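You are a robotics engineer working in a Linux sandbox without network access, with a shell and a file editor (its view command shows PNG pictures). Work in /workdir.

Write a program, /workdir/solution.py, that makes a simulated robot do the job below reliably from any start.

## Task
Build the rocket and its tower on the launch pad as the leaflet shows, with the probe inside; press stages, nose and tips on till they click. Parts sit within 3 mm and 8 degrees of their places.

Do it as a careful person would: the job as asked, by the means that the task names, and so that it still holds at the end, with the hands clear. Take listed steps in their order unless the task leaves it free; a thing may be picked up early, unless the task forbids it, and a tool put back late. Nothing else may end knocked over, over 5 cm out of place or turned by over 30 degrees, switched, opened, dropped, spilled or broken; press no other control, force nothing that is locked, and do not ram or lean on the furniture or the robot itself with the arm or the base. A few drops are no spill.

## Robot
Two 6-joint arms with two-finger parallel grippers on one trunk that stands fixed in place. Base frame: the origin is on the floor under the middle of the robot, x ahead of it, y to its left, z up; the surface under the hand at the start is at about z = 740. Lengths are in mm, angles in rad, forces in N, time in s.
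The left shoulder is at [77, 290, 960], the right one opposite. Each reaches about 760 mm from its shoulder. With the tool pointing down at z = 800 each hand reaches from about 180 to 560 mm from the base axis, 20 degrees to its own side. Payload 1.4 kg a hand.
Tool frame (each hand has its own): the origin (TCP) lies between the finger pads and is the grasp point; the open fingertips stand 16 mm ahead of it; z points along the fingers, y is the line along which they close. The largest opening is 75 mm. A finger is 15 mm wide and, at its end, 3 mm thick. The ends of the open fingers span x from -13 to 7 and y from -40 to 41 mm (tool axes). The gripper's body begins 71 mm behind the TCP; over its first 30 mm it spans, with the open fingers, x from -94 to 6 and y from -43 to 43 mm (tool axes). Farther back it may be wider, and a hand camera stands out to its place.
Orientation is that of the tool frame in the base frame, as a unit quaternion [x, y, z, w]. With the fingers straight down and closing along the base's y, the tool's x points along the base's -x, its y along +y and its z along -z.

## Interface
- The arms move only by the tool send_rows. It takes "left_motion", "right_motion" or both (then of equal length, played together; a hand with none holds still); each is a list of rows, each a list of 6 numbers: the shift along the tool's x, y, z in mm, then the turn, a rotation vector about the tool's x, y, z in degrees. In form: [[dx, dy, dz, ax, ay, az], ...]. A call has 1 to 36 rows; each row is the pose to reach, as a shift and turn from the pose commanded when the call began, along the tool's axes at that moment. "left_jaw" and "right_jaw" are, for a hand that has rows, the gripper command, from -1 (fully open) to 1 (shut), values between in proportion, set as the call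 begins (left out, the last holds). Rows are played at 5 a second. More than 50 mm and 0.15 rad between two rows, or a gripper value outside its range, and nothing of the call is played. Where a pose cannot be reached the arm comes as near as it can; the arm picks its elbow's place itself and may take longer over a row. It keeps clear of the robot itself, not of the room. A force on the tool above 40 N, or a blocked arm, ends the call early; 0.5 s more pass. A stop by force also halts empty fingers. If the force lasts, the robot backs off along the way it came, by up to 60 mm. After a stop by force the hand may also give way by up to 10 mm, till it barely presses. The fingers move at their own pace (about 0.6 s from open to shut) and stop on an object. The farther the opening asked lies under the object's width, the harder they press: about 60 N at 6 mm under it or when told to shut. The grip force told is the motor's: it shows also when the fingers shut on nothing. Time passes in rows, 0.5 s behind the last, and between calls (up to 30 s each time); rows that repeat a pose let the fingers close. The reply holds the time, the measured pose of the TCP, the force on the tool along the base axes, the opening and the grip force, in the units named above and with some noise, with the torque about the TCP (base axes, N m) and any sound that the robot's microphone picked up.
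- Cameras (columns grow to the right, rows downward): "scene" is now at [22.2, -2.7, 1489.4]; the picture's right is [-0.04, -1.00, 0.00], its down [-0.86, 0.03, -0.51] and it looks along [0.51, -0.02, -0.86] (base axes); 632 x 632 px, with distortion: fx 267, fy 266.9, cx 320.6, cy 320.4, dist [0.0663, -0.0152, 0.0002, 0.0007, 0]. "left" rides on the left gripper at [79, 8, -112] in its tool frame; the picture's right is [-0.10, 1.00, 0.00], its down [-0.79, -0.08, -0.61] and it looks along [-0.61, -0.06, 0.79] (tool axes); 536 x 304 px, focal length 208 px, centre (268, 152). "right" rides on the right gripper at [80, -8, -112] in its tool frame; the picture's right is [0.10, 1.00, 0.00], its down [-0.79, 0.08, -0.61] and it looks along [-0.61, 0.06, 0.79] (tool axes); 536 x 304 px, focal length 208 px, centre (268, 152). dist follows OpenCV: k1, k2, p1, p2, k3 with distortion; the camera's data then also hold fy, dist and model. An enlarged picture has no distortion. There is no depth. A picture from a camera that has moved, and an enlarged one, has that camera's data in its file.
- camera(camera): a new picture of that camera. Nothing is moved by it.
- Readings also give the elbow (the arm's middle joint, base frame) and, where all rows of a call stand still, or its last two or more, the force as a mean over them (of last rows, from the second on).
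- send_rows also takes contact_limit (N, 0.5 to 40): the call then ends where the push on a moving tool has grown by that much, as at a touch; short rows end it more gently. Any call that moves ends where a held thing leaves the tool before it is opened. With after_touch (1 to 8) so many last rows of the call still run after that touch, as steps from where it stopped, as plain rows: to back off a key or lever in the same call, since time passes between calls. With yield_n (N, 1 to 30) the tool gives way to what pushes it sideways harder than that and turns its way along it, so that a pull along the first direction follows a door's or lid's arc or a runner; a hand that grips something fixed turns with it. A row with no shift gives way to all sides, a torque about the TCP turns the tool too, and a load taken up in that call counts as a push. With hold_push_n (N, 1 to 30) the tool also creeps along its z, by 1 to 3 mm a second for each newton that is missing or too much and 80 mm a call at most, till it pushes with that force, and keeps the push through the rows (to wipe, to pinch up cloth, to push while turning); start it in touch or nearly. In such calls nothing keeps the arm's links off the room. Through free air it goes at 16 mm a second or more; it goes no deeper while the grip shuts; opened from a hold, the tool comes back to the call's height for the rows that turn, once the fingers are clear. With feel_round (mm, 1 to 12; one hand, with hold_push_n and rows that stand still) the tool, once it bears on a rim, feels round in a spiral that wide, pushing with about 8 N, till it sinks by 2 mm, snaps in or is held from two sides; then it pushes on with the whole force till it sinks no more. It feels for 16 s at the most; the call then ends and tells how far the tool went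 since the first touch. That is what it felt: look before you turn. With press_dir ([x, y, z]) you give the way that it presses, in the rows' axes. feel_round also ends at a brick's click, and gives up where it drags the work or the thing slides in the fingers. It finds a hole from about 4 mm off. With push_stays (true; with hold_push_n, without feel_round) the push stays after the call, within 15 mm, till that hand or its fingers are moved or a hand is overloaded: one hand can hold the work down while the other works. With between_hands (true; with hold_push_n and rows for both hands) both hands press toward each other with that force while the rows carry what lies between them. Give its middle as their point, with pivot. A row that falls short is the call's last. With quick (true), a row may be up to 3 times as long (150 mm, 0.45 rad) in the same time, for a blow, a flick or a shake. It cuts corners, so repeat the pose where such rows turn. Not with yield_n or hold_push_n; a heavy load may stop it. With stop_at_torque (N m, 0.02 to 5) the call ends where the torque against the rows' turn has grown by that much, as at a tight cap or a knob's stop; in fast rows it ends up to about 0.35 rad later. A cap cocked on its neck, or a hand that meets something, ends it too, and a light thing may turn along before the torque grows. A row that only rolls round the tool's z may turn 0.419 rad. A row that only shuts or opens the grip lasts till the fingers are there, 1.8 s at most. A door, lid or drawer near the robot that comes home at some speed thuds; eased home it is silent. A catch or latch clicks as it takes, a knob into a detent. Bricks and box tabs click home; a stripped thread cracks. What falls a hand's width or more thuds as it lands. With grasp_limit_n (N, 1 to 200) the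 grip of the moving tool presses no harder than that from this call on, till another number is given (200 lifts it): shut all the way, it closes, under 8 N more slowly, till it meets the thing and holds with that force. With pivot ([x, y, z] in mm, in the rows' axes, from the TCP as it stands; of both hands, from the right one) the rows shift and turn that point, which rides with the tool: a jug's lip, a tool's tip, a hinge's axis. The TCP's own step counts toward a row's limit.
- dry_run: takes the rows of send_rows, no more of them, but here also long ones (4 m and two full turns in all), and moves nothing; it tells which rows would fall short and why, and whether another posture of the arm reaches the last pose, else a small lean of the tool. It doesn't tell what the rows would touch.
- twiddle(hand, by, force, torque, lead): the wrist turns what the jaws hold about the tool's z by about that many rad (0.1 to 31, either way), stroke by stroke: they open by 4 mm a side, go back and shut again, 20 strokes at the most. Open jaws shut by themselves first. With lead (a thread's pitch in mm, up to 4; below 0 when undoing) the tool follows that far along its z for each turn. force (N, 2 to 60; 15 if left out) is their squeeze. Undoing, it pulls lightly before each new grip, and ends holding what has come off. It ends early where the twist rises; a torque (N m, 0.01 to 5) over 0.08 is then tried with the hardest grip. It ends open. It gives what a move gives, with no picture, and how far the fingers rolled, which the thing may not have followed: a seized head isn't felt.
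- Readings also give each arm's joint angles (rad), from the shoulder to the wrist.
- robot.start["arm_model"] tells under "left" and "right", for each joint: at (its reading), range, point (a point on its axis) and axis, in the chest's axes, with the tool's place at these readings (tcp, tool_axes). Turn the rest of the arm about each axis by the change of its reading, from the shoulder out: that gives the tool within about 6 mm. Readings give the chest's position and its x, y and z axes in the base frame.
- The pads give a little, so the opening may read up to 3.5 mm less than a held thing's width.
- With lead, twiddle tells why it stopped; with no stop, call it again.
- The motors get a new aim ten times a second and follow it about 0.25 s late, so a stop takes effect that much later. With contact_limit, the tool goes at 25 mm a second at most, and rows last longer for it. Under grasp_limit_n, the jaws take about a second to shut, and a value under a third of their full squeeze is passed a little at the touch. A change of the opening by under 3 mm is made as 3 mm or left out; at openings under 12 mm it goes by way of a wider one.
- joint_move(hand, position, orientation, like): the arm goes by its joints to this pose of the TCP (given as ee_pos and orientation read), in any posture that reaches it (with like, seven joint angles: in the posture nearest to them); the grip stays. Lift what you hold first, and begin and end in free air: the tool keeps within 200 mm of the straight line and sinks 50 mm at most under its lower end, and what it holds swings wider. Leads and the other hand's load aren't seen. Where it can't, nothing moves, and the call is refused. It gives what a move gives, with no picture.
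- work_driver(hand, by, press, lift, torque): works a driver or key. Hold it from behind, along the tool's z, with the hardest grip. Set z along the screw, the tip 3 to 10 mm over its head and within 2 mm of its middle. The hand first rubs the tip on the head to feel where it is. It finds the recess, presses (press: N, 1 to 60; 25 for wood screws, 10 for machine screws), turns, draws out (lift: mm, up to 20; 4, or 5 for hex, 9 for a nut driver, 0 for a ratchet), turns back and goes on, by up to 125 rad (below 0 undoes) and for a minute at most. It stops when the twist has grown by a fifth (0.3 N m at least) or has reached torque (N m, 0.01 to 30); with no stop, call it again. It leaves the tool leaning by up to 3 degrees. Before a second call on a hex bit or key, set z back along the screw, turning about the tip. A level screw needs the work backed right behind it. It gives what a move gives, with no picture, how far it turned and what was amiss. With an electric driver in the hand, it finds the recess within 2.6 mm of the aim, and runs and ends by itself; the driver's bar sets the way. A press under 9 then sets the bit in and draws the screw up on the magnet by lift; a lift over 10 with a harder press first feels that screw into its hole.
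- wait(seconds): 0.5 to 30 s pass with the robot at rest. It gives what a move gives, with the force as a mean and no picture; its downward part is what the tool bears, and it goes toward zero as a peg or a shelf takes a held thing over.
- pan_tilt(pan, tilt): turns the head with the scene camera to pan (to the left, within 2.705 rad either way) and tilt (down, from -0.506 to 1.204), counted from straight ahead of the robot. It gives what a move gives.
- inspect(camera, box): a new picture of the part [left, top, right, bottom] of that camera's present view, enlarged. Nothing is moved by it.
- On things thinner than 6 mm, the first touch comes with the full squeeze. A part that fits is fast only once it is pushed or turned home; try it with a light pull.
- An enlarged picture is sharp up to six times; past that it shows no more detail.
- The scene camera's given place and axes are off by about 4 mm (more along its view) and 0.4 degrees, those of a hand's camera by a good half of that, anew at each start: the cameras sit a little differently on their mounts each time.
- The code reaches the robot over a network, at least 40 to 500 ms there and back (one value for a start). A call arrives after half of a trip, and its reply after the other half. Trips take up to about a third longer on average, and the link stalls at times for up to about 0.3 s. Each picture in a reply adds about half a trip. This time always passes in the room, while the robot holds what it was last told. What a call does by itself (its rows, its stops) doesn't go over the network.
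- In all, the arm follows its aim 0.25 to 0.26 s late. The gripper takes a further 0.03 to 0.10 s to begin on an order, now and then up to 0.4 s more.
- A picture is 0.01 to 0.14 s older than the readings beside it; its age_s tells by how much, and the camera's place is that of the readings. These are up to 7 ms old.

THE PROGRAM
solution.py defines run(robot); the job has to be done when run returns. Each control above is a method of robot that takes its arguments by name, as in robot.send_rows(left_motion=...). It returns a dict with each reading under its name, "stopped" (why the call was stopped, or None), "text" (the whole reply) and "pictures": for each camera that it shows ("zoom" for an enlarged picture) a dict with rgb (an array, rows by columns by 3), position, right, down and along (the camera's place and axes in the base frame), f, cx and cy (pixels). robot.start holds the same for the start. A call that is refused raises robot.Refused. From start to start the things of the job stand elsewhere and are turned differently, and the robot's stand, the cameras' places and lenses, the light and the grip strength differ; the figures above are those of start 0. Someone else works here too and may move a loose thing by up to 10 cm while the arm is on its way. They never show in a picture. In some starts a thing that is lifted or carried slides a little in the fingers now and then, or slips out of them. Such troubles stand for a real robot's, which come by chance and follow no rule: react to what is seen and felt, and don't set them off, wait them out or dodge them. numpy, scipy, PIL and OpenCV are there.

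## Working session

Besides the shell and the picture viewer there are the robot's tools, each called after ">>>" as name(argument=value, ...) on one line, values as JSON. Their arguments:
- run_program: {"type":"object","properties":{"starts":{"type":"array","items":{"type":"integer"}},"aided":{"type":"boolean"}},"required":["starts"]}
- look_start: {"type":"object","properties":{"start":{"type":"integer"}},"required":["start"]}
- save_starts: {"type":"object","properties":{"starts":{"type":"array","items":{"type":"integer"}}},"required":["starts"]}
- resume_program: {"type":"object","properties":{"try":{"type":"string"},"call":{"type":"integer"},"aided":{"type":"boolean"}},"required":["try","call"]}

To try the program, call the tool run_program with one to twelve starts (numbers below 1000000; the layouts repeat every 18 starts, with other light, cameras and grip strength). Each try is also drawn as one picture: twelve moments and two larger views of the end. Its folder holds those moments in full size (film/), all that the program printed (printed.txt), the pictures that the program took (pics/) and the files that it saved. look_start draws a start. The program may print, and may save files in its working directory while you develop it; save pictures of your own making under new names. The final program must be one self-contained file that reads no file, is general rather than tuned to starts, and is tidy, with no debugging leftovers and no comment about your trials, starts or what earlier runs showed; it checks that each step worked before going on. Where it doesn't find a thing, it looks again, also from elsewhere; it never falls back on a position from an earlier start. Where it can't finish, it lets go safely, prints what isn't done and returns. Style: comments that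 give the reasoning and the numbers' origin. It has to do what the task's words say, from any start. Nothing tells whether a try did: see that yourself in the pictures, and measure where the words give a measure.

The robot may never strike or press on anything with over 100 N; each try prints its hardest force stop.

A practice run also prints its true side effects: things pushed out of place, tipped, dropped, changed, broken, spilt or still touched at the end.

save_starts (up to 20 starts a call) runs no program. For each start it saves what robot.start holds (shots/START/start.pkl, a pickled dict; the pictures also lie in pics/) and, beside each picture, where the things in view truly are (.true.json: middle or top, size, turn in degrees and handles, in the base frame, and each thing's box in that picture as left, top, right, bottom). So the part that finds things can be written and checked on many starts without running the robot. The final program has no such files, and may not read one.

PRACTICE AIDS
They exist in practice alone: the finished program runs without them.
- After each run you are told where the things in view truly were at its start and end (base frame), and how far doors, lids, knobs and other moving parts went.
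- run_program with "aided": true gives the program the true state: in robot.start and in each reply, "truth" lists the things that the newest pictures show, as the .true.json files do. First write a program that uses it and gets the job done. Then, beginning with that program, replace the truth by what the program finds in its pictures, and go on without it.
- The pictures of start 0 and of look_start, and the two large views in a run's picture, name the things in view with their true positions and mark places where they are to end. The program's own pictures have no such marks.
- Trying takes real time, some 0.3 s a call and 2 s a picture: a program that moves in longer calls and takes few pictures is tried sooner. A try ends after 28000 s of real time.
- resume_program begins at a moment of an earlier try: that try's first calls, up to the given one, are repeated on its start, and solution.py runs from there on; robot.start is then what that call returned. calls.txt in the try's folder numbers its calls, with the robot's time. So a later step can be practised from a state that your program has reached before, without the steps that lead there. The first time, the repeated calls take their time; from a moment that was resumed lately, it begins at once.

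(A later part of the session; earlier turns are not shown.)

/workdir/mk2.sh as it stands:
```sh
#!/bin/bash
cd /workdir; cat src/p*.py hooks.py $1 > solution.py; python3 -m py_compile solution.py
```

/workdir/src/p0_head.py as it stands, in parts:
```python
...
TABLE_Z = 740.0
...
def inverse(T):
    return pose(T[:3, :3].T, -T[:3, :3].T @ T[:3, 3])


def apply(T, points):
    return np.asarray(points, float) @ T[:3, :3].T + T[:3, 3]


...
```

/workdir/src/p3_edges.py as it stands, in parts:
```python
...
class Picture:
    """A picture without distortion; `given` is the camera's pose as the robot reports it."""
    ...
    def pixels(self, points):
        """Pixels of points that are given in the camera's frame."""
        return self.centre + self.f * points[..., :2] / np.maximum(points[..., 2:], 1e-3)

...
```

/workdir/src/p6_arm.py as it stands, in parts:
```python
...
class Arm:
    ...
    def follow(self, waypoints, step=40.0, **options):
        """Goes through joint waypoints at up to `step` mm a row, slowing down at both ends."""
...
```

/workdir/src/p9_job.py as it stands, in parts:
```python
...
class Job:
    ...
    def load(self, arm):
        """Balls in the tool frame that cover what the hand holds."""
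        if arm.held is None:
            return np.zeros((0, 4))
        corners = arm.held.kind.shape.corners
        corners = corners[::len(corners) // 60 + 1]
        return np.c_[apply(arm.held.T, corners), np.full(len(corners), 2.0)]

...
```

View /workdir/shots/0/pics/000_scene.png

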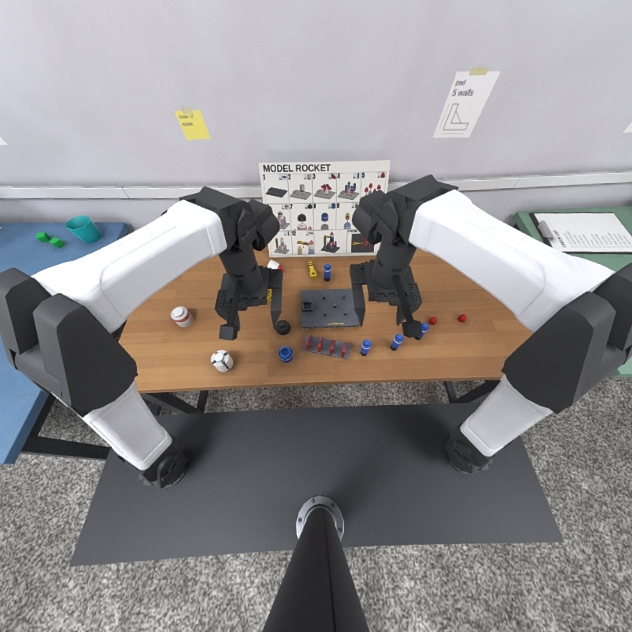

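```bash
cd /workdir && for r in runs/*; do echo $r $(ls $r/pics | wc -l) $(ls $r/pics | grep -c zoom.png); done; ls runs/011_start1/pics | head -30; cat runs/011_start1/pics/*zoom.json | head -c 1500; python3 -c "
from PIL import Image;import glob
for f in sorted(glob.glob('runs/011_start1/pics/*zoom.png'))[:3]: print(Image.open(f).size)"; for i in 0 1 2 3 4 5 6 7 8 9 10 11 12 13 14 15 16 17; do python3 -c "
import json;c=json.load(open('shots/$i/pics/000_scene.json'));print($i,c['position'],c['along'],c['f'],c.get('dist'),c.get('model'))"; done
```

```text
runs/002_start0 28 10
runs/003_start0 8 0
runs/004_start0 40 9
runs/005_start0 6 0
runs/005_start1 6 0
runs/005_start2 6 0
runs/005_start3 6 0
runs/005_start4 6 0
runs/005_start5 6 0
runs/006_start0 60 17
runs/007_start0 590 6
runs/008_start0 48 10
runs/009_start0 32 6
runs/010_start0 32 6
runs/011_start1 6 0
runs/011_start2 6 0
runs/012_start0 182 78
000_left.json
000_left.png
000_right.json
000_right.png
000_scene.json
000_scene.png
0 [22.2, -2.7, 1489.4] [0.512, -0.0199, -0.8588] 267.0 [0.0663, -0.0152, 0.0002, 0.0007, 0] radial
1 [19.9, -2.7, 1487.1] [0.4815, -0.0197, -0.8762] 308.3 [0.0663, -0.0152, 0.0002, 0.0007, 0] radial
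2 [26.2, 0.9, 1493.8] [0.565, 0.0066, -0.825] 285.1 [0.0663, -0.0152, 0.0002, 0.0007, 0] radial
3 [22.6, -1.8, 1489.9] [0.518, -0.0139, -0.8553] 316.6 [0.0663, -0.0152, 0.0002, 0.0007, 0] radial
4 [15.1, -13.0, 1484.0] [0.4295, -0.0915, -0.8984] 253.4 [0.0663, -0.0152, 0.0002, 0.0007, 0] radial
5 [24.1, -15.2, 1493.4] [0.5468, -0.119, -0.8288] 243.9 [0.0663, -0.0152, 0.0002, 0.0007, 0] radial
6 [24.5, -0.9, 1492.0] [0.5433, -0.0074, -0.8395] 303.1 [0.0663, -0.0152, 0.0002, 0.0007, 0] radial
7 [14.9, -13.4, 1483.9] [0.4272, -0.0944, -0.8992] 235.1 [0.0663, -0.0152, 0.0002, 0.0007, 0] radial
8 [21.3, -2.8, 1488.6] [0.5012, -0.0212, -0.8651] 245.1 [0.0663, -0.0152, 0.0002, 0.0007, 0] radial
9 [28.0, 0.4, 1496.0] [0.5897, 0.0027, -0.8076] 293.1 [0.0663, -0.0152, 0.0002, 0.0007, 0] radial
10 [21.6, 11.6, 1489.9] [0.5103, 0.0872, -0.8555] 308.9 [0.0663, -0.0152, 0.0002, 0.0007, 0] radial
11 [18.1, -3.5, 1485.5] [0.4594, -0.0253, -0.8879] 300.8 [0.0663, -0.0152, 0.0002, 0.0007, 0] radial
12 [26.2, -2.9, 1494.0] [0.5665, -0.0231, -0.8237] 265.7 [0.0663, -0.0152, 0.0002, 0.0007, 0] radial
13 [18.8, 11.7, 1487.1] [0.4738, 0.0856, -0.8765] 233.2 [0.0663, -0.0152, 0.0002, 0.0007, 0] radial
14 [14.1, 17.1, 1484.0] [0.4224, 0.1203, -0.8984] 263.1 [0.0663, -0.0152, 0.0002, 0.0007, 0] radial
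15 [23.8, 5.9, 1491.4] [0.5347, 0.0454, -0.8438] 306.5 [0.0663, -0.0152, 0.0002, 0.0007, 0] radial
16 [18.8, -8.0, 1486.5] [0.4705, -0.0583, -0.8805] 242.8 [0.0663, -0.0152, 0.0002, 0.0007, 0] radial
17 [14.7, 12.6, 1483.5] [0.4227, 0.0876, -0.902] 249.9 [0.0663, -0.0152, 0.0002, 0.0007, 0] radialcat: 'runs/011_start1/pics/*zoom.json': No such file or directory
```

```bash
cd /workdir && for f in runs/009_start0/pics/*zoom.json; do echo $f; cat $f; echo; done; python3 -c "
from PIL import Image;import glob
for f in sorted(glob.glob('runs/009_start0/pics/*zoom.png'))[:3]: print(Image.open(f).size)"; grep -n "inspect" -B3 -A3 runs/009_start0/solution.py | head -40
```

```text
runs/009_start0/pics/005_zoom.json
{"position": [22.2, -2.7, 1489.4], "right": [-0.0388, -0.9992, 0.0], "down": [-0.8581, 0.0333, -0.5124], "along": [0.512, -0.0199, -0.8588], "f": 1310.2, "cx": 546.8, "cy": 622.6, "age_s": 0.042}
runs/009_start0/pics/008_zoom.json
{"position": [22.2, -2.7, 1489.4], "right": [-0.0388, -0.9992, 0.0], "down": [-0.8581, 0.0333, -0.5124], "along": [0.512, -0.0199, -0.8588], "f": 1310.2, "cx": 551.6, "cy": 560.1, "age_s": 0.041}
runs/009_start0/pics/012_zoom.json
{"position": [22.2, -2.7, 1489.4], "right": [-0.0388, -0.9992, 0.0], "down": [-0.8581, 0.0333, -0.5124], "along": [0.512, -0.0199, -0.8588], "f": 1310.2, "cx": 546.8, "cy": 574.6, "age_s": 0.034}
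runs/009_start0/pics/015_zoom.json
{"position": [22.2, -2.7, 1489.4], "right": [-0.0388, -0.9992, 0.0], "down": [-0.8581, 0.0333, -0.5124], "along": [0.512, -0.0199, -0.8588], "f": 1310.2, "cx": 546.8, "cy": 622.6, "age_s": 0.047}
runs/009_start0/pics/019_zoom.json
{"position": [22.2, -2.7, 1489.4], "right": [-0.0388, -0.9992, 0.0], "down": [-0.8581, 0.0333, -0.5124], "along": [0.512, -0.0199, -0.8588], "f": 1310.2, "cx": 551.6, "cy": 560.1, "age_s": 0.038}
runs/009_start0/pics/022_zoom.json
{"position": [22.2, -2.7, 1489.4], "right": [-0.0388, -0.9992, 0.0], "down": [-0.8581, 0.0333, -0.5124], "along": [0.512, -0.0199, -0.8588], "f": 1310.2, "cx": 546.8, "cy": 574.6, "age_s": 0.032}
(632, 632)
(632, 632)
(632, 632)
18-        u=best[0].copy();u[5]={-40:-0.6,50:0.97,5:0.2}[a];p,Rt=fk(u,1)
19-        L.goj(u,hold=3,jaw=jaw,quiet=True)
20-        q=proj(c,np.array(p)+Rt@[-10,0,-80])[0]
21:        z=robot.inspect(camera='scene',box=[int(q[0]-65),int(q[1]-65),int(q[0]+65),int(q[1]+65)])['pictures']['zoom']
22-        print(Rt.T@(p-c['position'])/np.linalg.norm(p-c['position']))
23-        out['shape'].append(dict(pic=z,r=strip(L.r),cmd=u,hand=robot.camera(camera='left')['pictures']['left']))
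24-    def U():
```

```bash
cd /workdir && cp body.py bak/body012.py && cat > body.py <<'EOF'
def run(robot):
    job=Job(robot)
    for arm in job.arms: arm.follow([arm.park])
    view=Picture(robot.start['pictures']['scene'])
    c=view.pixels(apply(inverse(view.given),[(x,y,TABLE_Z) for x in (160,870) for y in (-700,700)]))
    low,high=np.clip(c.min(0),0,632),np.clip(c.max(0),0,632)
    side=0.5*view.f
    out=[]
    n=int((high[0]-low[0]-side)/(0.9*side))+2
    for top in (low[1],high[1]-side):
        for left in np.linspace(low[0],high[0]-side,n):
            r=robot.inspect(camera='scene',box=[int(v) for v in (left,top,left+side,top+side)])
            out.append((r['pictures']['zoom'],r.get('truth')))
    pickle.dump((out,{k:v for k,v in robot.start.items() if k!='pictures'}),open('tiles.pkl','wb'))
EOF
./mk2.sh body.py
```

```text
(no output)
```

>>> run_program(starts=[18,19,20], aided=true)

```text
start 18: the program ran to its end; ended at 13 s after 12 calls; force stops 0; side effects: none; picture: runs/013_start18/film.png
truly, at the start (base frame, mm): rocket tail middle [321.0, 264.0, 774.0], turned -50.0 degrees; rocket fin middle [381.0, 17.0, 766.0], turned -15.0 degrees; rocket fin middle [372.0, -18.0, 766.0], turned -15.0 degrees; rocket fin middle [363.0, -53.0, 766.0], turned -15.0 degrees; rocket fin middle [354.0, -88.0, 766.0], turned -15.0 degrees; space probe middle [571.0, 192.0, 755.0], turned 36.0 degrees; side booster middle [638.0, -51.0, 777.0], turned 109.0 degrees; side booster middle [394.0, -323.0, 777.0], turned -126.0 degrees; side booster middle [360.0, -242.0, 777.0], turned 161.0 degrees; side booster middle [346.0, -148.0, 777.0], turned -145.0 degrees; launch tower middle [558.0, 149.0, 817.0], turned -85.0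 degrees; tower arm middle [683.0, 4.0, 746.0], turned 11.0 degrees; lower tank middle [483.0, 416.0, 767.0], turned 57.0 degrees; tapered collar middle [440.0, 100.0, 755.0], turned -103.0 degrees; upper tank middle [342.0, 87.0, 759.0], turned -152.0 degrees; nose cone middle [682.0, 130.0, 758.0], turned -60.0 degrees
truly, at the end (base frame, mm): rocket tail middle [321.0, 264.0, 774.0], turned -50.0 degrees; rocket fin middle [381.0, 17.0, 766.0], turned -15.0 degrees; rocket fin middle [372.0, -18.0, 766.0], turned -15.0 degrees; rocket fin middle [363.0, -53.0, 766.0], turned -15.0 degrees; rocket fin middle [354.0, -88.0, 766.0], turned -15.0 degrees; space probe middle [571.0, 192.0, 755.0], turned 36.0 degrees; side booster middle [638.0, -51.0, 777.0], turned 109.0 degrees; side booster middle [394.0, -323.0, 777.0], turned -126.0 degrees; side booster middle [360.0, -242.0, 777.0], turned 161.0 degrees; side booster middle [346.0, -148.0, 777.0], turned -145.0 degrees; launch tower middle [558.0, 149.0, 817.0], turned -85.0 degrees; tower arm middle [683.0, 4.0, 746.0], turned 11.0 degrees; lower tank middle [483.0, 416.0, 767.0], turned 57.0 degrees; tapered collar middle [440.0, 100.0, 755.0], turned -103.0 degrees; upper tank middle [342.0, 87.0, 759.0], turned -152.0 degrees; nose cone middle [682.0, 130.0, 758.0], turned -60.0 degrees

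start 19: the program ran to its end; ended at 13 s after 12 calls; force stops 0; side effects: none; picture: runs/013_start19/film.png
truly, at the start (base frame, mm): rocket tail middle [572.0, 213.0, 774.0], turned 104.0 degrees; rocket fin middle [257.0, -30.0, 766.0], turned 3.0 degrees; rocket fin middle [259.0, -66.0, 766.0], turned 3.0 degrees; rocket fin middle [261.0, -102.0, 766.0], turned 3.0 degrees; rocket fin middle [262.0, -138.0, 766.0], turned 3.0 degrees; space probe middle [321.0, 286.0, 755.0], turned 7.0 degrees; side booster middle [591.0, 21.0, 777.0], turned 64.0 degrees; side booster middle [365.0, -322.0, 777.0], turned -29.0 degrees; side booster middle [465.0, -183.0, 777.0], turned 54.0 degrees; side booster middle [349.0, -235.0, 777.0], turned 104.0 degrees; launch tower middle [389.0, 141.0, 817.0], turned -123.0 degrees; tower arm middle [500.0, -271.0, 746.0], turned -80.0 degrees; lower tank middle [323.0, 206.0, 767.0], turned -141.0 degrees; tapered collar middle [483.0, 237.0, 755.0], turned 127.0 degrees; upper tank middle [367.0, 403.0, 759.0], turned -17.0 degrees; nose cone middle [579.0, -71.0, 758.0], turned -125.0 degrees
truly, at the end (base frame, mm): rocket tail middle [572.0, 213.0, 774.0], turned 104.0 degrees; rocket fin middle [257.0, -30.0, 766.0], turned 3.0 degrees; rocket fin middle [259.0, -66.0, 766.0], turned 3.0 degrees; rocket fin middle [261.0, -102.0, 766.0], turned 3.0 degrees; rocket fin middle [262.0, -138.0, 766.0], turned 3.0 degrees; space probe middle [321.0, 286.0, 755.0], turned 7.0 degrees; side booster middle [591.0, 21.0, 777.0], turned 64.0 degrees; side booster middle [365.0, -322.0, 777.0], turned -29.0 degrees; side booster middle [465.0, -183.0, 777.0], turned 54.0 degrees; side booster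 middle [349.0, -235.0, 777.0], turned 104.0 degrees; launch tower middle [389.0, 141.0, 817.0], turned -123.0 degrees; tower arm middle [500.0, -271.0, 746.0], turned -80.0 degrees; lower tank middle [323.0, 206.0, 767.0], turned -141.0 degrees; tapered collar middle [483.0, 237.0, 755.0], turned 127.0 degrees; upper tank middle [367.0, 403.0, 759.0], turned -17.0 degrees; nose cone middle [579.0, -71.0, 758.0], turned -125.0 degrees

start 20: the program ran to its end; ended at 9 s after 12 calls; force stops 0; side effects: none; picture: runs/013_start20/film.png
truly, at the start (base frame, mm): rocket tail middle [414.0, 274.0, 774.0], turned -117.0 degrees; rocket fin middle [388.0, 50.0, 766.0], turned 5.0 degrees; rocket fin middle [391.0, 14.0, 766.0], turned 5.0 degrees; rocket fin middle [395.0, -22.0, 766.0], turned 5.0 degrees; rocket fin middle [398.0, -58.0, 766.0], turned 5.0 degrees; space probe middle [571.0, 379.0, 755.0], turned -130.0 degrees; side booster middle [442.0, 187.0, 777.0], turned -172.0 degrees; side booster middle [478.0, -358.0, 777.0], turned -128.0 degrees; side booster middle [629.0, -155.0, 777.0], turned 139.0 degrees; side booster middle [439.0, -185.0, 777.0], turned 38.0 degrees; launch tower middle [604.0, 164.0, 817.0], turned -110.0 degrees; tower arm middle [514.0, -181.0, 746.0], turned -143.0 degrees; lower tank middle [579.0, 248.0, 767.0], turned 119.0 degrees; tapered collar middle [372.0, 355.0, 755.0], turned 100.0 degrees; upper tank middle [373.0, 174.0, 759.0], turned 162.0 degrees; nose cone middle [629.0, 362.0, 758.0], turned -114.0 degrees
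truly, at the end (base frame, mm): rocket tail middle [414.0, 274.0, 774.0], turned -117.0 degrees; rocket fin middle [388.0, 50.0, 766.0], turned 5.0 degrees; rocket fin middle [391.0, 14.0, 766.0], turned 5.0 degrees; rocket fin middle [395.0, -22.0, 766.0], turned 5.0 degrees; rocket fin middle [398.0, -58.0, 766.0], turned 5.0 degrees; space probe middle [571.0, 379.0, 755.0], turned -130.0 degrees; side booster middle [442.0, 187.0, 777.0], turned -172.0 degrees; side booster middle [478.0, -358.0, 777.0], turned -128.0 degrees; side booster middle [629.0, -155.0, 777.0], turned 139.0 degrees; side booster middle [439.0, -185.0, 777.0], turned 38.0 degrees; launch tower middle [604.0, 164.0, 817.0], turned -110.0 degrees; tower arm middle [514.0, -181.0, 746.0], turned -143.0 degrees; lower tank middle [579.0, 248.0, 767.0], turned 119.0 degrees; tapered collar middle [372.0, 355.0, 755.0], turned 100.0 degrees; upper tank middle [373.0, 174.0, 759.0], turned 162.0 degrees; nose cone middle [629.0, 362.0, 758.0], turned -114.0 degrees
```

>>> run_program(starts=[21,22,23,24,25,26,27,28,29,30,31,32], aided=true)

```text
start 21: the program ran to its end; ended at 10 s after 12 calls; force stops 0; side effects: none; picture: runs/014_start21/film.png
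truly, at the start (base frame, mm): rocket tail middle [393.0, 367.0, 774.0], turned 170.0 degrees; rocket fin middle [359.0, -21.0, 766.0], turned 9.0 degrees; rocket fin middle [365.0, -56.0, 766.0], turned 9.0 degrees; rocket fin middle [370.0, -92.0, 766.0], turned 9.0 degrees; rocket fin middle [376.0, -128.0, 766.0], turned 9.0 degrees; space probe middle [414.0, 128.0, 755.0], turned 142.0 degrees; side booster middle [428.0, -266.0, 777.0], turned 51.0 degrees; side booster middle [621.0, -9.0, 777.0], turned -119.0 degrees; side booster middle [357.0, -266.0, 777.0], turned 15.0 degrees; side booster middle [394.0, -332.0, 777.0], turned 106.0 degrees; launch tower middle [607.0, 119.0, 817.0], turned -114.0 degrees; tower arm middle [543.0, -222.0, 746.0], turned -34.0 degrees; lower tank middle [576.0, 392.0, 767.0], turned -126.0 degrees; tapered collar middle [320.0, 121.0, 755.0], turned -90.0 degrees; upper tank middle [628.0, 179.0, 759.0], turned 27.0 degrees; nose cone middle [507.0, 156.0, 758.0], turned -142.0 degrees
truly, at the end (base frame, mm): rocket tail middle [393.0, 367.0, 774.0], turned 170.0 degrees; rocket fin middle [359.0, -21.0, 766.0], turned 9.0 degrees; rocket fin middle [365.0, -56.0, 766.0], turned 9.0 degrees; rocket fin middle [370.0, -92.0, 766.0], turned 9.0 degrees; rocket fin middle [376.0, -128.0, 766.0], turned 9.0 degrees; space probe middle [414.0, 128.0, 755.0], turned 142.0 degrees; side booster middle [428.0, -266.0, 777.0], turned 51.0 degrees; side booster middle [621.0, -9.0, 777.0], turned -119.0 degrees; side booster middle [357.0, -266.0, 777.0], turned 15.0 degrees; side booster middle [394.0, -332.0, 777.0], turned 106.0 degrees; launch tower middle [607.0, 119.0, 817.0], turned -114.0 degrees; tower arm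 middle [543.0, -222.0, 746.0], turned -34.0 degrees; lower tank middle [576.0, 392.0, 767.0], turned -126.0 degrees; tapered collar middle [320.0, 121.0, 755.0], turned -90.0 degrees; upper tank middle [628.0, 179.0, 759.0], turned 27.0 degrees; nose cone middle [507.0, 156.0, 758.0], turned -142.0 degrees

start 22: the program ran to its end; ended at 14 s after 12 calls; force stops 0; side effects: none; picture: runs/014_start22/film.png
truly, at the start (base frame, mm): rocket tail middle [303.0, 76.0, 774.0], turned 105.0 degrees; rocket fin middle [211.0, -80.0, 766.0], turned 8.0 degrees; rocket fin middle [217.0, -116.0, 766.0], turned 8.0 degrees; rocket fin middle [222.0, -152.0, 766.0], turned 8.0 degrees; rocket fin middle [227.0, -187.0, 766.0], turned 8.0 degrees; space probe middle [497.0, 254.0, 755.0], turned 124.0 degrees; side booster middle [301.0, -201.0, 777.0], turned 129.0 degrees; side booster middle [476.0, -265.0, 777.0], turned 67.0 degrees; side booster middle [403.0, -586.0, 777.0], turned -76.0 degrees; side booster middle [242.0, -372.0, 777.0], turned 133.0 degrees; launch tower middle [482.0, 74.0, 817.0], turned -118.0 degrees; tower arm middle [401.0, -269.0, 746.0], turned 139.0 degrees; lower tank middle [378.0, 112.0, 767.0], turned 15.0 degrees; tapered collar middle [301.0, 284.0, 755.0], turned 54.0 degrees; upper tank middle [290.0, 157.0, 759.0], turned 176.0 degrees; nose cone middle [295.0, -11.0, 758.0], turned -58.0 degrees
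truly, at the end (base frame, mm): rocket tail middle [303.0, 76.0, 774.0], turned 105.0 degrees; rocket fin middle [211.0, -80.0, 766.0], turned 8.0 degrees; rocket fin middle [217.0, -116.0, 766.0], turned 8.0 degrees; rocket fin middle [222.0, -152.0, 766.0], turned 8.0 degrees; rocket fin middle [227.0, -187.0, 766.0], turned 8.0 degrees; space probe middle [497.0, 254.0, 755.0], turned 124.0 degrees; side booster middle [301.0, -201.0, 777.0], turned 129.0 degrees; side booster middle [476.0, -265.0, 777.0], turned 67.0 degrees; side booster middle [403.0, -586.0, 777.0], turned -76.0 degrees; side booster middle [242.0, -372.0, 777.0], turned 133.0 degrees; launch tower middle [482.0, 74.0, 817.0], turned -118.0 degrees; tower arm middle [401.0, -269.0, 746.0], turned 139.0 degrees; lower tank middle [378.0, 112.0, 767.0], turned 15.0 degrees; tapered collar middle [301.0, 284.0, 755.0], turned 54.0 degrees; upper tank middle [290.0, 157.0, 759.0], turned 176.0 degrees; nose cone middle [295.0, -11.0, 758.0], turned -58.0 degrees

start 23: the program ran to its end; ended at 9 s after 12 calls; force stops 0; side effects: none; picture: runs/014_start23/film.png
truly, at the start (base frame, mm): rocket tail middle [683.0, -109.0, 774.0], turned 178.0 degrees; rocket fin middle [381.0, -34.0, 766.0], turned 0.0 degrees; rocket fin middle [381.0, -70.0, 766.0], turned 0.0 degrees; rocket fin middle [381.0, -106.0, 766.0], turned 0.0 degrees; rocket fin middle [381.0, -142.0, 766.0], turned 0.0 degrees; space probe middle [452.0, 137.0, 755.0], turned -102.0 degrees; side booster middle [430.0, -370.0, 777.0], turned -134.0 degrees; side booster middle [411.0, -434.0, 777.0], turned 132.0 degrees; side booster middle [698.0, -396.0, 777.0], turned -3.0 degrees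; side booster middle [647.0, -247.0, 777.0], turned -112.0 degrees; launch tower middle [631.0, 95.0, 817.0], turned -73.0 degrees; tower arm middle [495.0, -320.0, 746.0], turned -7.0 degrees; lower tank middle [568.0, 262.0, 767.0], turned 72.0 degrees; tapered collar middle [555.0, 60.0, 755.0], turned 1.0 degrees; upper tank middle [458.0, 57.0, 759.0], turned 10.0 degrees; nose cone middle [398.0, 223.0, 758.0], turned -156.0 degrees
truly, at the end (base frame, mm): rocket tail middle [683.0, -109.0, 774.0], turned 178.0 degrees; rocket fin middle [381.0, -34.0, 766.0], turned 0.0 degrees; rocket fin middle [381.0, -70.0, 766.0], turned 0.0 degrees; rocket fin middle [381.0, -106.0, 766.0], turned 0.0 degrees; rocket fin middle [381.0, -142.0, 766.0], turned 0.0 degrees; space probe middle [452.0, 137.0, 755.0], turned -102.0 degrees; side booster middle [430.0, -370.0, 777.0], turned -134.0 degrees; side booster middle [411.0, -434.0, 777.0], turned 132.0 degrees; side booster middle [698.0, -396.0, 777.0], turned -3.0 degrees; side booster middle [647.0, -247.0, 777.0], turned -112.0 degrees; launch tower middle [631.0, 95.0, 817.0], turned -73.0 degrees; tower arm middle [495.0, -320.0, 746.0], turned -7.0 degrees; lower tank middle [568.0, 262.0, 767.0], turned 72.0 degrees; tapered collar middle [555.0, 60.0, 755.0], turned 1.0 degrees; upper tank middle [458.0, 57.0, 759.0], turned 10.0 degrees; nose cone middle [398.0, 223.0, 758.0], turned -156.0 degrees

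start 24: the program ran to its end; ended at 9 s after 12 calls; force stops 0; side effects: none; picture: runs/014_start24/film.png
truly, at the start (base frame, mm): rocket tail middle [433.0, 404.0, 774.0], turned 124.0 degrees; rocket fin middle [347.0, 230.0, 766.0], turned -3.0 degrees; rocket fin middle [345.0, 195.0, 766.0], turned -3.0 degrees; rocket fin middle [343.0, 159.0, 766.0], turned -3.0 degrees; rocket fin middle [341.0, 123.0, 766.0], turned -3.0 degrees; space probe middle [547.0, 204.0, 755.0], turned 62.0 degrees; side booster middle [505.0, -444.0, 777.0], turned 55.0 degrees; side booster middle [357.0, 28.0, 777.0], turned 1.0 degrees; side booster middle [343.0, -53.0, 777.0], turned 28.0 degrees; side booster middle [418.0, -283.0, 777.0], turned -77.0 degrees; launch tower middle [665.0, 154.0, 817.0], turned -54.0 degrees; tower arm middle [536.0, -160.0, 746.0], turned -71.0 degrees; lower tank middle [648.0, 223.0, 767.0], turned 23.0 degrees; tapered collar middle [320.0, 344.0, 755.0], turned 86.0 degrees; upper tank middle [439.0, 212.0, 759.0], turned 89.0 degrees; nose cone middle [668.0, -1.0, 758.0], turned -21.0 degrees
truly, at the end (base frame, mm): rocket tail middle [433.0, 404.0, 774.0], turned 124.0 degrees; rocket fin middle [347.0, 230.0, 766.0], turned -3.0 degrees; rocket fin middle [345.0, 195.0, 766.0], turned -3.0 degrees; rocket fin middle [343.0, 159.0, 766.0], turned -3.0 degrees; rocket fin middle [341.0, 123.0, 766.0], turned -3.0 degrees; space probe middle [547.0, 204.0, 755.0], turned 62.0 degrees; side booster middle [505.0, -444.0, 777.0], turned 55.0 degrees; side booster middle [357.0, 28.0, 777.0], turned 1.0 degrees; side booster middle [343.0, -53.0, 777.0], turned 28.0 degrees; side booster middle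 [418.0, -283.0, 777.0], turned -77.0 degrees; launch tower middle [665.0, 154.0, 817.0], turned -54.0 degrees; tower arm middle [536.0, -160.0, 746.0], turned -71.0 degrees; lower tank middle [648.0, 223.0, 767.0], turned 23.0 degrees; tapered collar middle [320.0, 344.0, 755.0], turned 86.0 degrees; upper tank middle [439.0, 212.0, 759.0], turned 89.0 degrees; nose cone middle [668.0, -1.0, 758.0], turned -21.0 degrees

start 25: the program ran to its end; ended at 13 s after 12 calls; force stops 0; side effects: none; picture: runs/014_start25/film.png
truly, at the start (base frame, mm): rocket tail middle [307.0, 127.0, 774.0], turned -125.0 degrees; rocket fin middle [214.0, 12.0, 766.0], turned 34.0 degrees; rocket fin middle [234.0, -18.0, 766.0], turned 34.0 degrees; rocket fin middle [254.0, -48.0, 766.0], turned 34.0 degrees; rocket fin middle [273.0, -78.0, 766.0], turned 34.0 degrees; space probe middle [534.0, 118.0, 755.0], turned 82.0 degrees; side booster middle [363.0, -201.0, 777.0], turned -5.0 degrees; side booster middle [453.0, -246.0, 777.0], turned 166.0 degrees; side booster middle [206.0, -229.0, 777.0], turned 85.0 degrees; side booster middle [524.0, -148.0, 777.0], turned 32.0 degrees; launch tower middle [484.0, 162.0, 817.0], turned -116.0 degrees; tower arm middle [525.0, -350.0, 746.0], turned -115.0 degrees; lower tank middle [401.0, 115.0, 767.0], turned 74.0 degrees; tapered collar middle [520.0, 283.0, 755.0], turned -177.0 degrees; upper tank middle [261.0, 321.0, 759.0], turned 170.0 degrees; nose cone middle [535.0, -54.0, 758.0], turned 98.0 degrees
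truly, at the end (base frame, mm): rocket tail middle [307.0, 127.0, 774.0], turned -125.0 degrees; rocket fin middle [214.0, 12.0, 766.0], turned 34.0 degrees; rocket fin middle [234.0, -18.0, 766.0], turned 34.0 degrees; rocket fin middle [254.0, -48.0, 766.0], turned 34.0 degrees; rocket fin middle [273.0, -78.0, 766.0], turned 34.0 degrees; space probe middle [534.0, 118.0, 755.0], turned 82.0 degrees; side booster middle [363.0, -201.0, 777.0], turned -5.0 degrees; side booster middle [453.0, -246.0, 777.0], turned 166.0 degrees; side booster middle [206.0, -229.0, 777.0], turned 85.0 degrees; side booster middle [524.0, -148.0, 777.0], turned 32.0 degrees; launch tower middle [484.0, 162.0, 817.0], turned -116.0 degrees; tower arm middle [525.0, -350.0, 746.0], turned -115.0 degrees; lower tank middle [401.0, 115.0, 767.0], turned 74.0 degrees; tapered collar middle [520.0, 283.0, 755.0], turned -177.0 degrees; upper tank middle [261.0, 321.0, 759.0], turned 170.0 degrees; nose cone middle [535.0, -54.0, 758.0], turned 98.0 degrees

start 26: the program ran to its end; ended at 9 s after 12 calls; force stops 0; side effects: none; picture: runs/014_start26/film.png
truly, at the start (base frame, mm): rocket tail middle [350.0, 298.0, 774.0], turned -97.0 degrees; rocket fin middle [301.0, 18.0, 766.0], turned 13.0 degrees; rocket fin middle [309.0, -17.0, 766.0], turned 13.0 degrees; rocket fin middle [317.0, -52.0, 766.0], turned 13.0 degrees; rocket fin middle [325.0, -87.0, 766.0], turned 13.0 degrees; space probe middle [252.0, 257.0, 755.0], turned -45.0 degrees; side booster middle [336.0, -185.0, 777.0], turned -150.0 degrees; side booster middle [401.0, -259.0, 777.0], turned -175.0 degrees; side booster middle [273.0, -299.0, 777.0], turned -62.0 degrees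; side booster middle [392.0, -360.0, 777.0], turned -156.0 degrees; launch tower middle [473.0, 121.0, 817.0], turned -74.0 degrees; tower arm middle [503.0, -315.0, 746.0], turned 172.0 degrees; lower tank middle [447.0, 206.0, 767.0], turned -26.0 degrees; tapered collar middle [394.0, 417.0, 755.0], turned -51.0 degrees; upper tank middle [552.0, 228.0, 759.0], turned 160.0 degrees; nose cone middle [539.0, 125.0, 758.0], turned 131.0 degrees
truly, at the end (base frame, mm): rocket tail middle [350.0, 298.0, 774.0], turned -97.0 degrees; rocket fin middle [301.0, 18.0, 766.0], turned 13.0 degrees; rocket fin middle [309.0, -17.0, 766.0], turned 13.0 degrees; rocket fin middle [317.0, -52.0, 766.0], turned 13.0 degrees; rocket fin middle [325.0, -87.0, 766.0], turned 13.0 degrees; space probe middle [252.0, 257.0, 755.0], turned -45.0 degrees; side booster middle [336.0, -185.0, 777.0], turned -150.0 degrees; side booster middle [401.0, -259.0, 777.0], turned -175.0 degrees; side booster middle [273.0, -299.0, 777.0], turned -62.0 degrees; side booster middle [392.0, -360.0, 777.0], turned -156.0 degrees; launch tower middle [473.0, 121.0, 817.0], turned -74.0 degrees; tower arm middle [503.0, -315.0, 746.0], turned 172.0 degrees; lower tank middle [447.0, 206.0, 767.0], turned -26.0 degrees; tapered collar middle [394.0, 417.0, 755.0], turned -51.0 degrees; upper tank middle [552.0, 228.0, 759.0], turned 160.0 degrees; nose cone middle [539.0, 125.0, 758.0], turned 131.0 degrees

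start 27: the program ran to its end; ended at 10 s after 12 calls; force stops 0; side effects: none; picture: runs/014_start27/film.png
truly, at the start (base frame, mm): rocket tail middle [698.0, 159.0, 774.0], turned -31.0 degrees; rocket fin middle [381.0, 99.0, 766.0], turned 6.0 degrees; rocket fin middle [385.0, 64.0, 766.0], turned 6.0 degrees; rocket fin middle [389.0, 28.0, 766.0], turned 6.0 degrees; rocket fin middle [393.0, -8.0, 766.0], turned 6.0 degrees; space probe middle [455.0, 126.0, 755.0], turned 95.0 degrees; side booster middle [425.0, -164.0, 777.0], turned -119.0 degrees; side booster middle [429.0, -416.0, 777.0], turned 16.0 degrees; side booster middle [470.0, -320.0, 777.0], turned 97.0 degrees; side booster middle [521.0, -352.0, 777.0], turned 92.0 degrees; launch tower middle [564.0, 237.0, 817.0], turned -97.0 degrees; tower arm middle [525.0, -103.0, 746.0], turned 8.0 degrees; lower tank middle [666.0, 332.0, 767.0], turned -98.0 degrees; tapered collar middle [442.0, 388.0, 755.0], turned 33.0 degrees; upper tank middle [324.0, 170.0, 759.0], turned 5.0 degrees; nose cone middle [391.0, 250.0, 758.0], turned 163.0 degrees
truly, at the end (base frame, mm): rocket tail middle [698.0, 159.0, 774.0], turned -31.0 degrees; rocket fin middle [381.0, 99.0, 766.0], turned 6.0 degrees; rocket fin middle [385.0, 64.0, 766.0], turned 6.0 degrees; rocket fin middle [389.0, 28.0, 766.0], turned 6.0 degrees; rocket fin middle [393.0, -8.0, 766.0], turned 6.0 degrees; space probe middle [455.0, 126.0, 755.0], turned 95.0 degrees; side booster middle [425.0, -164.0, 777.0], turned -119.0 degrees; side booster middle [429.0, -416.0, 777.0], turned 16.0 degrees; side booster middle [470.0, -320.0, 777.0], turned 97.0 degrees; side booster middle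 [521.0, -352.0, 777.0], turned 92.0 degrees; launch tower middle [564.0, 237.0, 817.0], turned -97.0 degrees; tower arm middle [525.0, -103.0, 746.0], turned 8.0 degrees; lower tank middle [666.0, 332.0, 767.0], turned -98.0 degrees; tapered collar middle [442.0, 388.0, 755.0], turned 33.0 degrees; upper tank middle [324.0, 170.0, 759.0], turned 5.0 degrees; nose cone middle [391.0, 250.0, 758.0], turned 163.0 degrees

start 28: the program ran to its end; ended at 10 s after 12 calls; force stops 0; side effects: none; picture: runs/014_start28/film.png
truly, at the start (base frame, mm): rocket tail middle [423.0, 344.0, 774.0], turned 56.0 degrees; rocket fin middle [360.0, 144.0, 766.0], turned -23.0 degrees; rocket fin middle [346.0, 111.0, 766.0], turned -23.0 degrees; rocket fin middle [332.0, 78.0, 766.0], turned -23.0 degrees; rocket fin middle [317.0, 45.0, 766.0], turned -23.0 degrees; space probe middle [624.0, 170.0, 755.0], turned 123.0 degrees; side booster middle [496.0, -276.0, 777.0], turned -25.0 degrees; side booster middle [506.0, -75.0, 777.0], turned -118.0 degrees; side booster middle [577.0, -124.0, 777.0], turned 39.0 degrees; side booster middle [333.0, -120.0, 777.0], turned -86.0 degrees; launch tower middle [456.0, 200.0, 817.0], turned -109.0 degrees; tower arm middle [523.0, -187.0, 746.0], turned 175.0 degrees; lower tank middle [391.0, 257.0, 767.0], turned 150.0 degrees; tapered collar middle [377.0, 441.0, 755.0], turned -3.0 degrees; upper tank middle [576.0, 283.0, 759.0], turned -108.0 degrees; nose cone middle [530.0, 407.0, 758.0], turned -121.0 degrees
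truly, at the end (base frame, mm): rocket tail middle [423.0, 344.0, 774.0], turned 56.0 degrees; rocket fin middle [360.0, 144.0, 766.0], turned -23.0 degrees; rocket fin middle [346.0, 111.0, 766.0], turned -23.0 degrees; rocket fin middle [332.0, 78.0, 766.0], turned -23.0 degrees; rocket fin middle [317.0, 45.0, 766.0], turned -23.0 degrees; space probe middle [624.0, 170.0, 755.0], turned 123.0 degrees; side booster middle [496.0, -276.0, 777.0], turned -25.0 degrees; side booster middle [506.0, -75.0, 777.0], turned -118.0 degrees; side booster middle [577.0, -124.0, 777.0], turned 39.0 degrees; side booster middle [333.0, -120.0, 777.0], turned -86.0 degrees; launch tower middle [456.0, 200.0, 817.0], turned -109.0 degrees; tower arm middle [523.0, -187.0, 746.0], turned 175.0 degrees; lower tank middle [391.0, 257.0, 767.0], turned 150.0 degrees; tapered collar middle [377.0, 441.0, 755.0], turned -3.0 degrees; upper tank middle [576.0, 283.0, 759.0], turned -108.0 degrees; nose cone middle [530.0, 407.0, 758.0], turned -121.0 degrees

start 29: the program ran to its end; ended at 9 s after 12 calls; force stops 0; side effects: none; picture: runs/014_start29/film.png
truly, at the start (base frame, mm): rocket tail middle [341.0, 137.0, 774.0], turned -121.0 degrees; rocket fin middle [361.0, -20.0, 766.0], turned 14.0 degrees; rocket fin middle [370.0, -55.0, 766.0], turned 14.0 degrees; rocket fin middle [379.0, -90.0, 766.0], turned 14.0 degrees; rocket fin middle [388.0, -125.0, 766.0], turned 14.0 degrees; space probe middle [626.0, 148.0, 755.0], turned 153.0 degrees; side booster middle [471.0, -394.0, 777.0], turned -119.0 degrees; side booster middle [359.0, -316.0, 777.0], turned -101.0 degrees; side booster middle [679.0, 21.0, 777.0], turned 73.0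 degrees; side booster middle [550.0, -323.0, 777.0], turned 125.0 degrees; launch tower middle [656.0, 204.0, 817.0], turned -111.0 degrees; tower arm middle [632.0, -181.0, 746.0], turned -66.0 degrees; lower tank middle [521.0, 370.0, 767.0], turned 17.0 degrees; tapered collar middle [464.0, 137.0, 755.0], turned -81.0 degrees; upper tank middle [462.0, 282.0, 759.0], turned -66.0 degrees; nose cone middle [651.0, 301.0, 758.0], turned -35.0 degrees
truly, at the end (base frame, mm): rocket tail middle [341.0, 137.0, 774.0], turned -121.0 degrees; rocket fin middle [361.0, -20.0, 766.0], turned 14.0 degrees; rocket fin middle [370.0, -55.0, 766.0], turned 14.0 degrees; rocket fin middle [379.0, -90.0, 766.0], turned 14.0 degrees; rocket fin middle [388.0, -125.0, 766.0], turned 14.0 degrees; space probe middle [626.0, 148.0, 755.0], turned 153.0 degrees; side booster middle [471.0, -394.0, 777.0], turned -119.0 degrees; side booster middle [359.0, -316.0, 777.0], turned -101.0 degrees; side booster middle [679.0, 21.0, 777.0], turned 73.0 degrees; side booster middle [550.0, -323.0, 777.0], turned 125.0 degrees; launch tower middle [656.0, 204.0, 817.0], turned -111.0 degrees; tower arm middle [632.0, -181.0, 746.0], turned -66.0 degrees; lower tank middle [521.0, 370.0, 767.0], turned 17.0 degrees; tapered collar middle [464.0, 137.0, 755.0], turned -81.0 degrees; upper tank middle [462.0, 282.0, 759.0], turned -66.0 degrees; nose cone middle [651.0, 301.0, 758.0], turned -35.0 degrees

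start 30: the program ran to its end; ended at 14 s after 12 calls; force stops 0; side effects: none; picture: runs/014_start30/film.png
truly, at the start (base frame, mm): rocket tail middle [637.0, 117.0, 774.0], turned 80.0 degrees; rocket fin middle [348.0, 7.0, 766.0], turned 6.0 degrees; rocket fin middle [352.0, -29.0, 766.0], turned 6.0 degrees; rocket fin middle [355.0, -65.0, 766.0], turned 6.0 degrees; rocket fin middle [359.0, -100.0, 766.0], turned 6.0 degrees; space probe middle [409.0, 367.0, 755.0], turned 20.0 degrees; side booster middle [346.0, -160.0, 777.0], turned 129.0 degrees; side booster middle [503.0, -166.0, 777.0], turned -40.0 degrees; side booster middle [531.0, -348.0, 777.0], turned -43.0 degrees; side booster middle [589.0, -137.0, 777.0], turned 147.0 degrees; launch tower middle [524.0, 153.0, 817.0], turned -126.0 degrees; tower arm middle [521.0, -466.0, 746.0], turned -176.0 degrees; lower tank middle [354.0, 122.0, 767.0], turned 65.0 degrees; tapered collar middle [402.0, 232.0, 755.0], turned 18.0 degrees; upper tank middle [339.0, 370.0, 759.0], turned -114.0 degrees; nose cone middle [560.0, 381.0, 758.0], turned -117.0 degrees
truly, at the end (base frame, mm): rocket tail middle [637.0, 117.0, 774.0], turned 80.0 degrees; rocket fin middle [348.0, 7.0, 766.0], turned 6.0 degrees; rocket fin middle [352.0, -29.0, 766.0], turned 6.0 degrees; rocket fin middle [355.0, -65.0, 766.0], turned 6.0 degrees; rocket fin middle [359.0, -100.0, 766.0], turned 6.0 degrees; space probe middle [409.0, 367.0, 755.0], turned 20.0 degrees; side booster middle [346.0, -160.0, 777.0], turned 129.0 degrees; side booster middle [503.0, -166.0, 777.0], turned -40.0 degrees; side booster middle [531.0, -348.0, 777.0], turned -43.0 degrees; side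 booster middle [589.0, -137.0, 777.0], turned 147.0 degrees; launch tower middle [524.0, 153.0, 817.0], turned -126.0 degrees; tower arm middle [521.0, -466.0, 746.0], turned -176.0 degrees; lower tank middle [354.0, 122.0, 767.0], turned 65.0 degrees; tapered collar middle [402.0, 232.0, 755.0], turned 18.0 degrees; upper tank middle [339.0, 370.0, 759.0], turned -114.0 degrees; nose cone middle [560.0, 381.0, 758.0], turned -117.0 degrees

start 31: the program ran to its end; ended at 13 s after 10 calls; force stops 0; side effects: none; picture: runs/014_start31/film.png
truly, at the start (base frame, mm): rocket tail middle [570.0, 344.0, 774.0], turned -101.0 degrees; rocket fin middle [436.0, 158.0, 766.0], turned -1.0 degrees; rocket fin middle [435.0, 122.0, 766.0], turned -1.0 degrees; rocket fin middle [434.0, 86.0, 766.0], turned -1.0 degrees; rocket fin middle [433.0, 50.0, 766.0], turned -1.0 degrees; space probe middle [384.0, 263.0, 755.0], turned -5.0 degrees; side booster middle [506.0, 210.0, 777.0], turned -43.0 degrees; side booster middle [402.0, -1.0, 777.0], turned -103.0 degrees; side booster middle [579.0, -209.0, 777.0], turned 98.0 degrees; side booster middle [690.0, -45.0, 777.0], turned -73.0 degrees; launch tower middle [687.0, 201.0, 817.0], turned -68.0 degrees; tower arm middle [612.0, -86.0, 746.0], turned 174.0 degrees; lower tank middle [415.0, 467.0, 767.0], turned 87.0 degrees; tapered collar middle [332.0, 366.0, 755.0], turned -138.0 degrees; upper tank middle [489.0, 288.0, 759.0], turned -42.0 degrees; nose cone middle [690.0, 340.0, 758.0], turned 83.0 degrees
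truly, at the end (base frame, mm): rocket tail middle [570.0, 344.0, 774.0], turned -101.0 degrees; rocket fin middle [436.0, 158.0, 766.0], turned -1.0 degrees; rocket fin middle [435.0, 122.0, 766.0], turned -1.0 degrees; rocket fin middle [434.0, 86.0, 766.0], turned -1.0 degrees; rocket fin middle [433.0, 50.0, 766.0], turned -1.0 degrees; space probe middle [384.0, 263.0, 755.0], turned -5.0 degrees; side booster middle [506.0, 210.0, 777.0], turned -43.0 degrees; side booster middle [402.0, -1.0, 777.0], turned -103.0 degrees; side booster middle [579.0, -209.0, 777.0], turned 98.0 degrees; side booster middle [690.0, -45.0, 777.0], turned -73.0 degrees; launch tower middle [687.0, 201.0, 817.0], turned -68.0 degrees; tower arm middle [612.0, -86.0, 746.0], turned 174.0 degrees; lower tank middle [415.0, 467.0, 767.0], turned 87.0 degrees; tapered collar middle [332.0, 366.0, 755.0], turned -138.0 degrees; upper tank middle [489.0, 288.0, 759.0], turned -42.0 degrees; nose cone middle [690.0, 340.0, 758.0], turned 83.0 degrees

start 32: the program ran to its end; ended at 8 s after 12 calls; force stops 0; side effects: none; picture: runs/014_start32/film.png
truly, at the start (base frame, mm): rocket tail middle [386.0, 240.0, 774.0], turned 155.0 degrees; rocket fin middle [347.0, 121.0, 766.0], turned -5.0 degrees; rocket fin middle [344.0, 85.0, 766.0], turned -5.0 degrees; rocket fin middle [341.0, 49.0, 766.0], turned -5.0 degrees; rocket fin middle [338.0, 13.0, 766.0], turned -5.0 degrees; space probe middle [303.0, 319.0, 755.0], turned -147.0 degrees; side booster middle [362.0, -260.0, 777.0], turned -122.0 degrees; side booster middle [658.0, -42.0, 777.0], turned -34.0 degrees; side booster middle [653.0, -248.0, 777.0], turned 180.0 degrees; side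 booster middle [350.0, -63.0, 777.0], turned 170.0 degrees; launch tower middle [463.0, 241.0, 817.0], turned -78.0 degrees; tower arm middle [643.0, -120.0, 746.0], turned 8.0 degrees; lower tank middle [338.0, 476.0, 767.0], turned -2.0 degrees; tapered collar middle [575.0, 325.0, 755.0], turned 167.0 degrees; upper tank middle [676.0, 74.0, 759.0], turned 180.0 degrees; nose cone middle [431.0, 470.0, 758.0], turned 42.0 degrees
truly, at the end (base frame, mm): rocket tail middle [386.0, 240.0, 774.0], turned 155.0 degrees; rocket fin middle [347.0, 121.0, 766.0], turned -5.0 degrees; rocket fin middle [344.0, 85.0, 766.0], turned -5.0 degrees; rocket fin middle [341.0, 49.0, 766.0], turned -5.0 degrees; rocket fin middle [338.0, 13.0, 766.0], turned -5.0 degrees; space probe middle [303.0, 319.0, 755.0], turned -147.0 degrees; side booster middle [362.0, -260.0, 777.0], turned -122.0 degrees; side booster middle [658.0, -42.0, 777.0], turned -34.0 degrees; side booster middle [653.0, -248.0, 777.0], turned 180.0 degrees; side booster middle [350.0, -63.0, 777.0], turned 170.0 degrees; launch tower middle [463.0, 241.0, 817.0], turned -78.0 degrees; tower arm middle [643.0, -120.0, 746.0], turned 8.0 degrees; lower tank middle [338.0, 476.0, 767.0], turned -2.0 degrees; tapered collar middle [575.0, 325.0, 755.0], turned 167.0 degrees; upper tank middle [676.0, 74.0, 759.0], turned 180.0 degrees; nose cone middle [431.0, 470.0, 758.0], turned 42.0 degrees
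```

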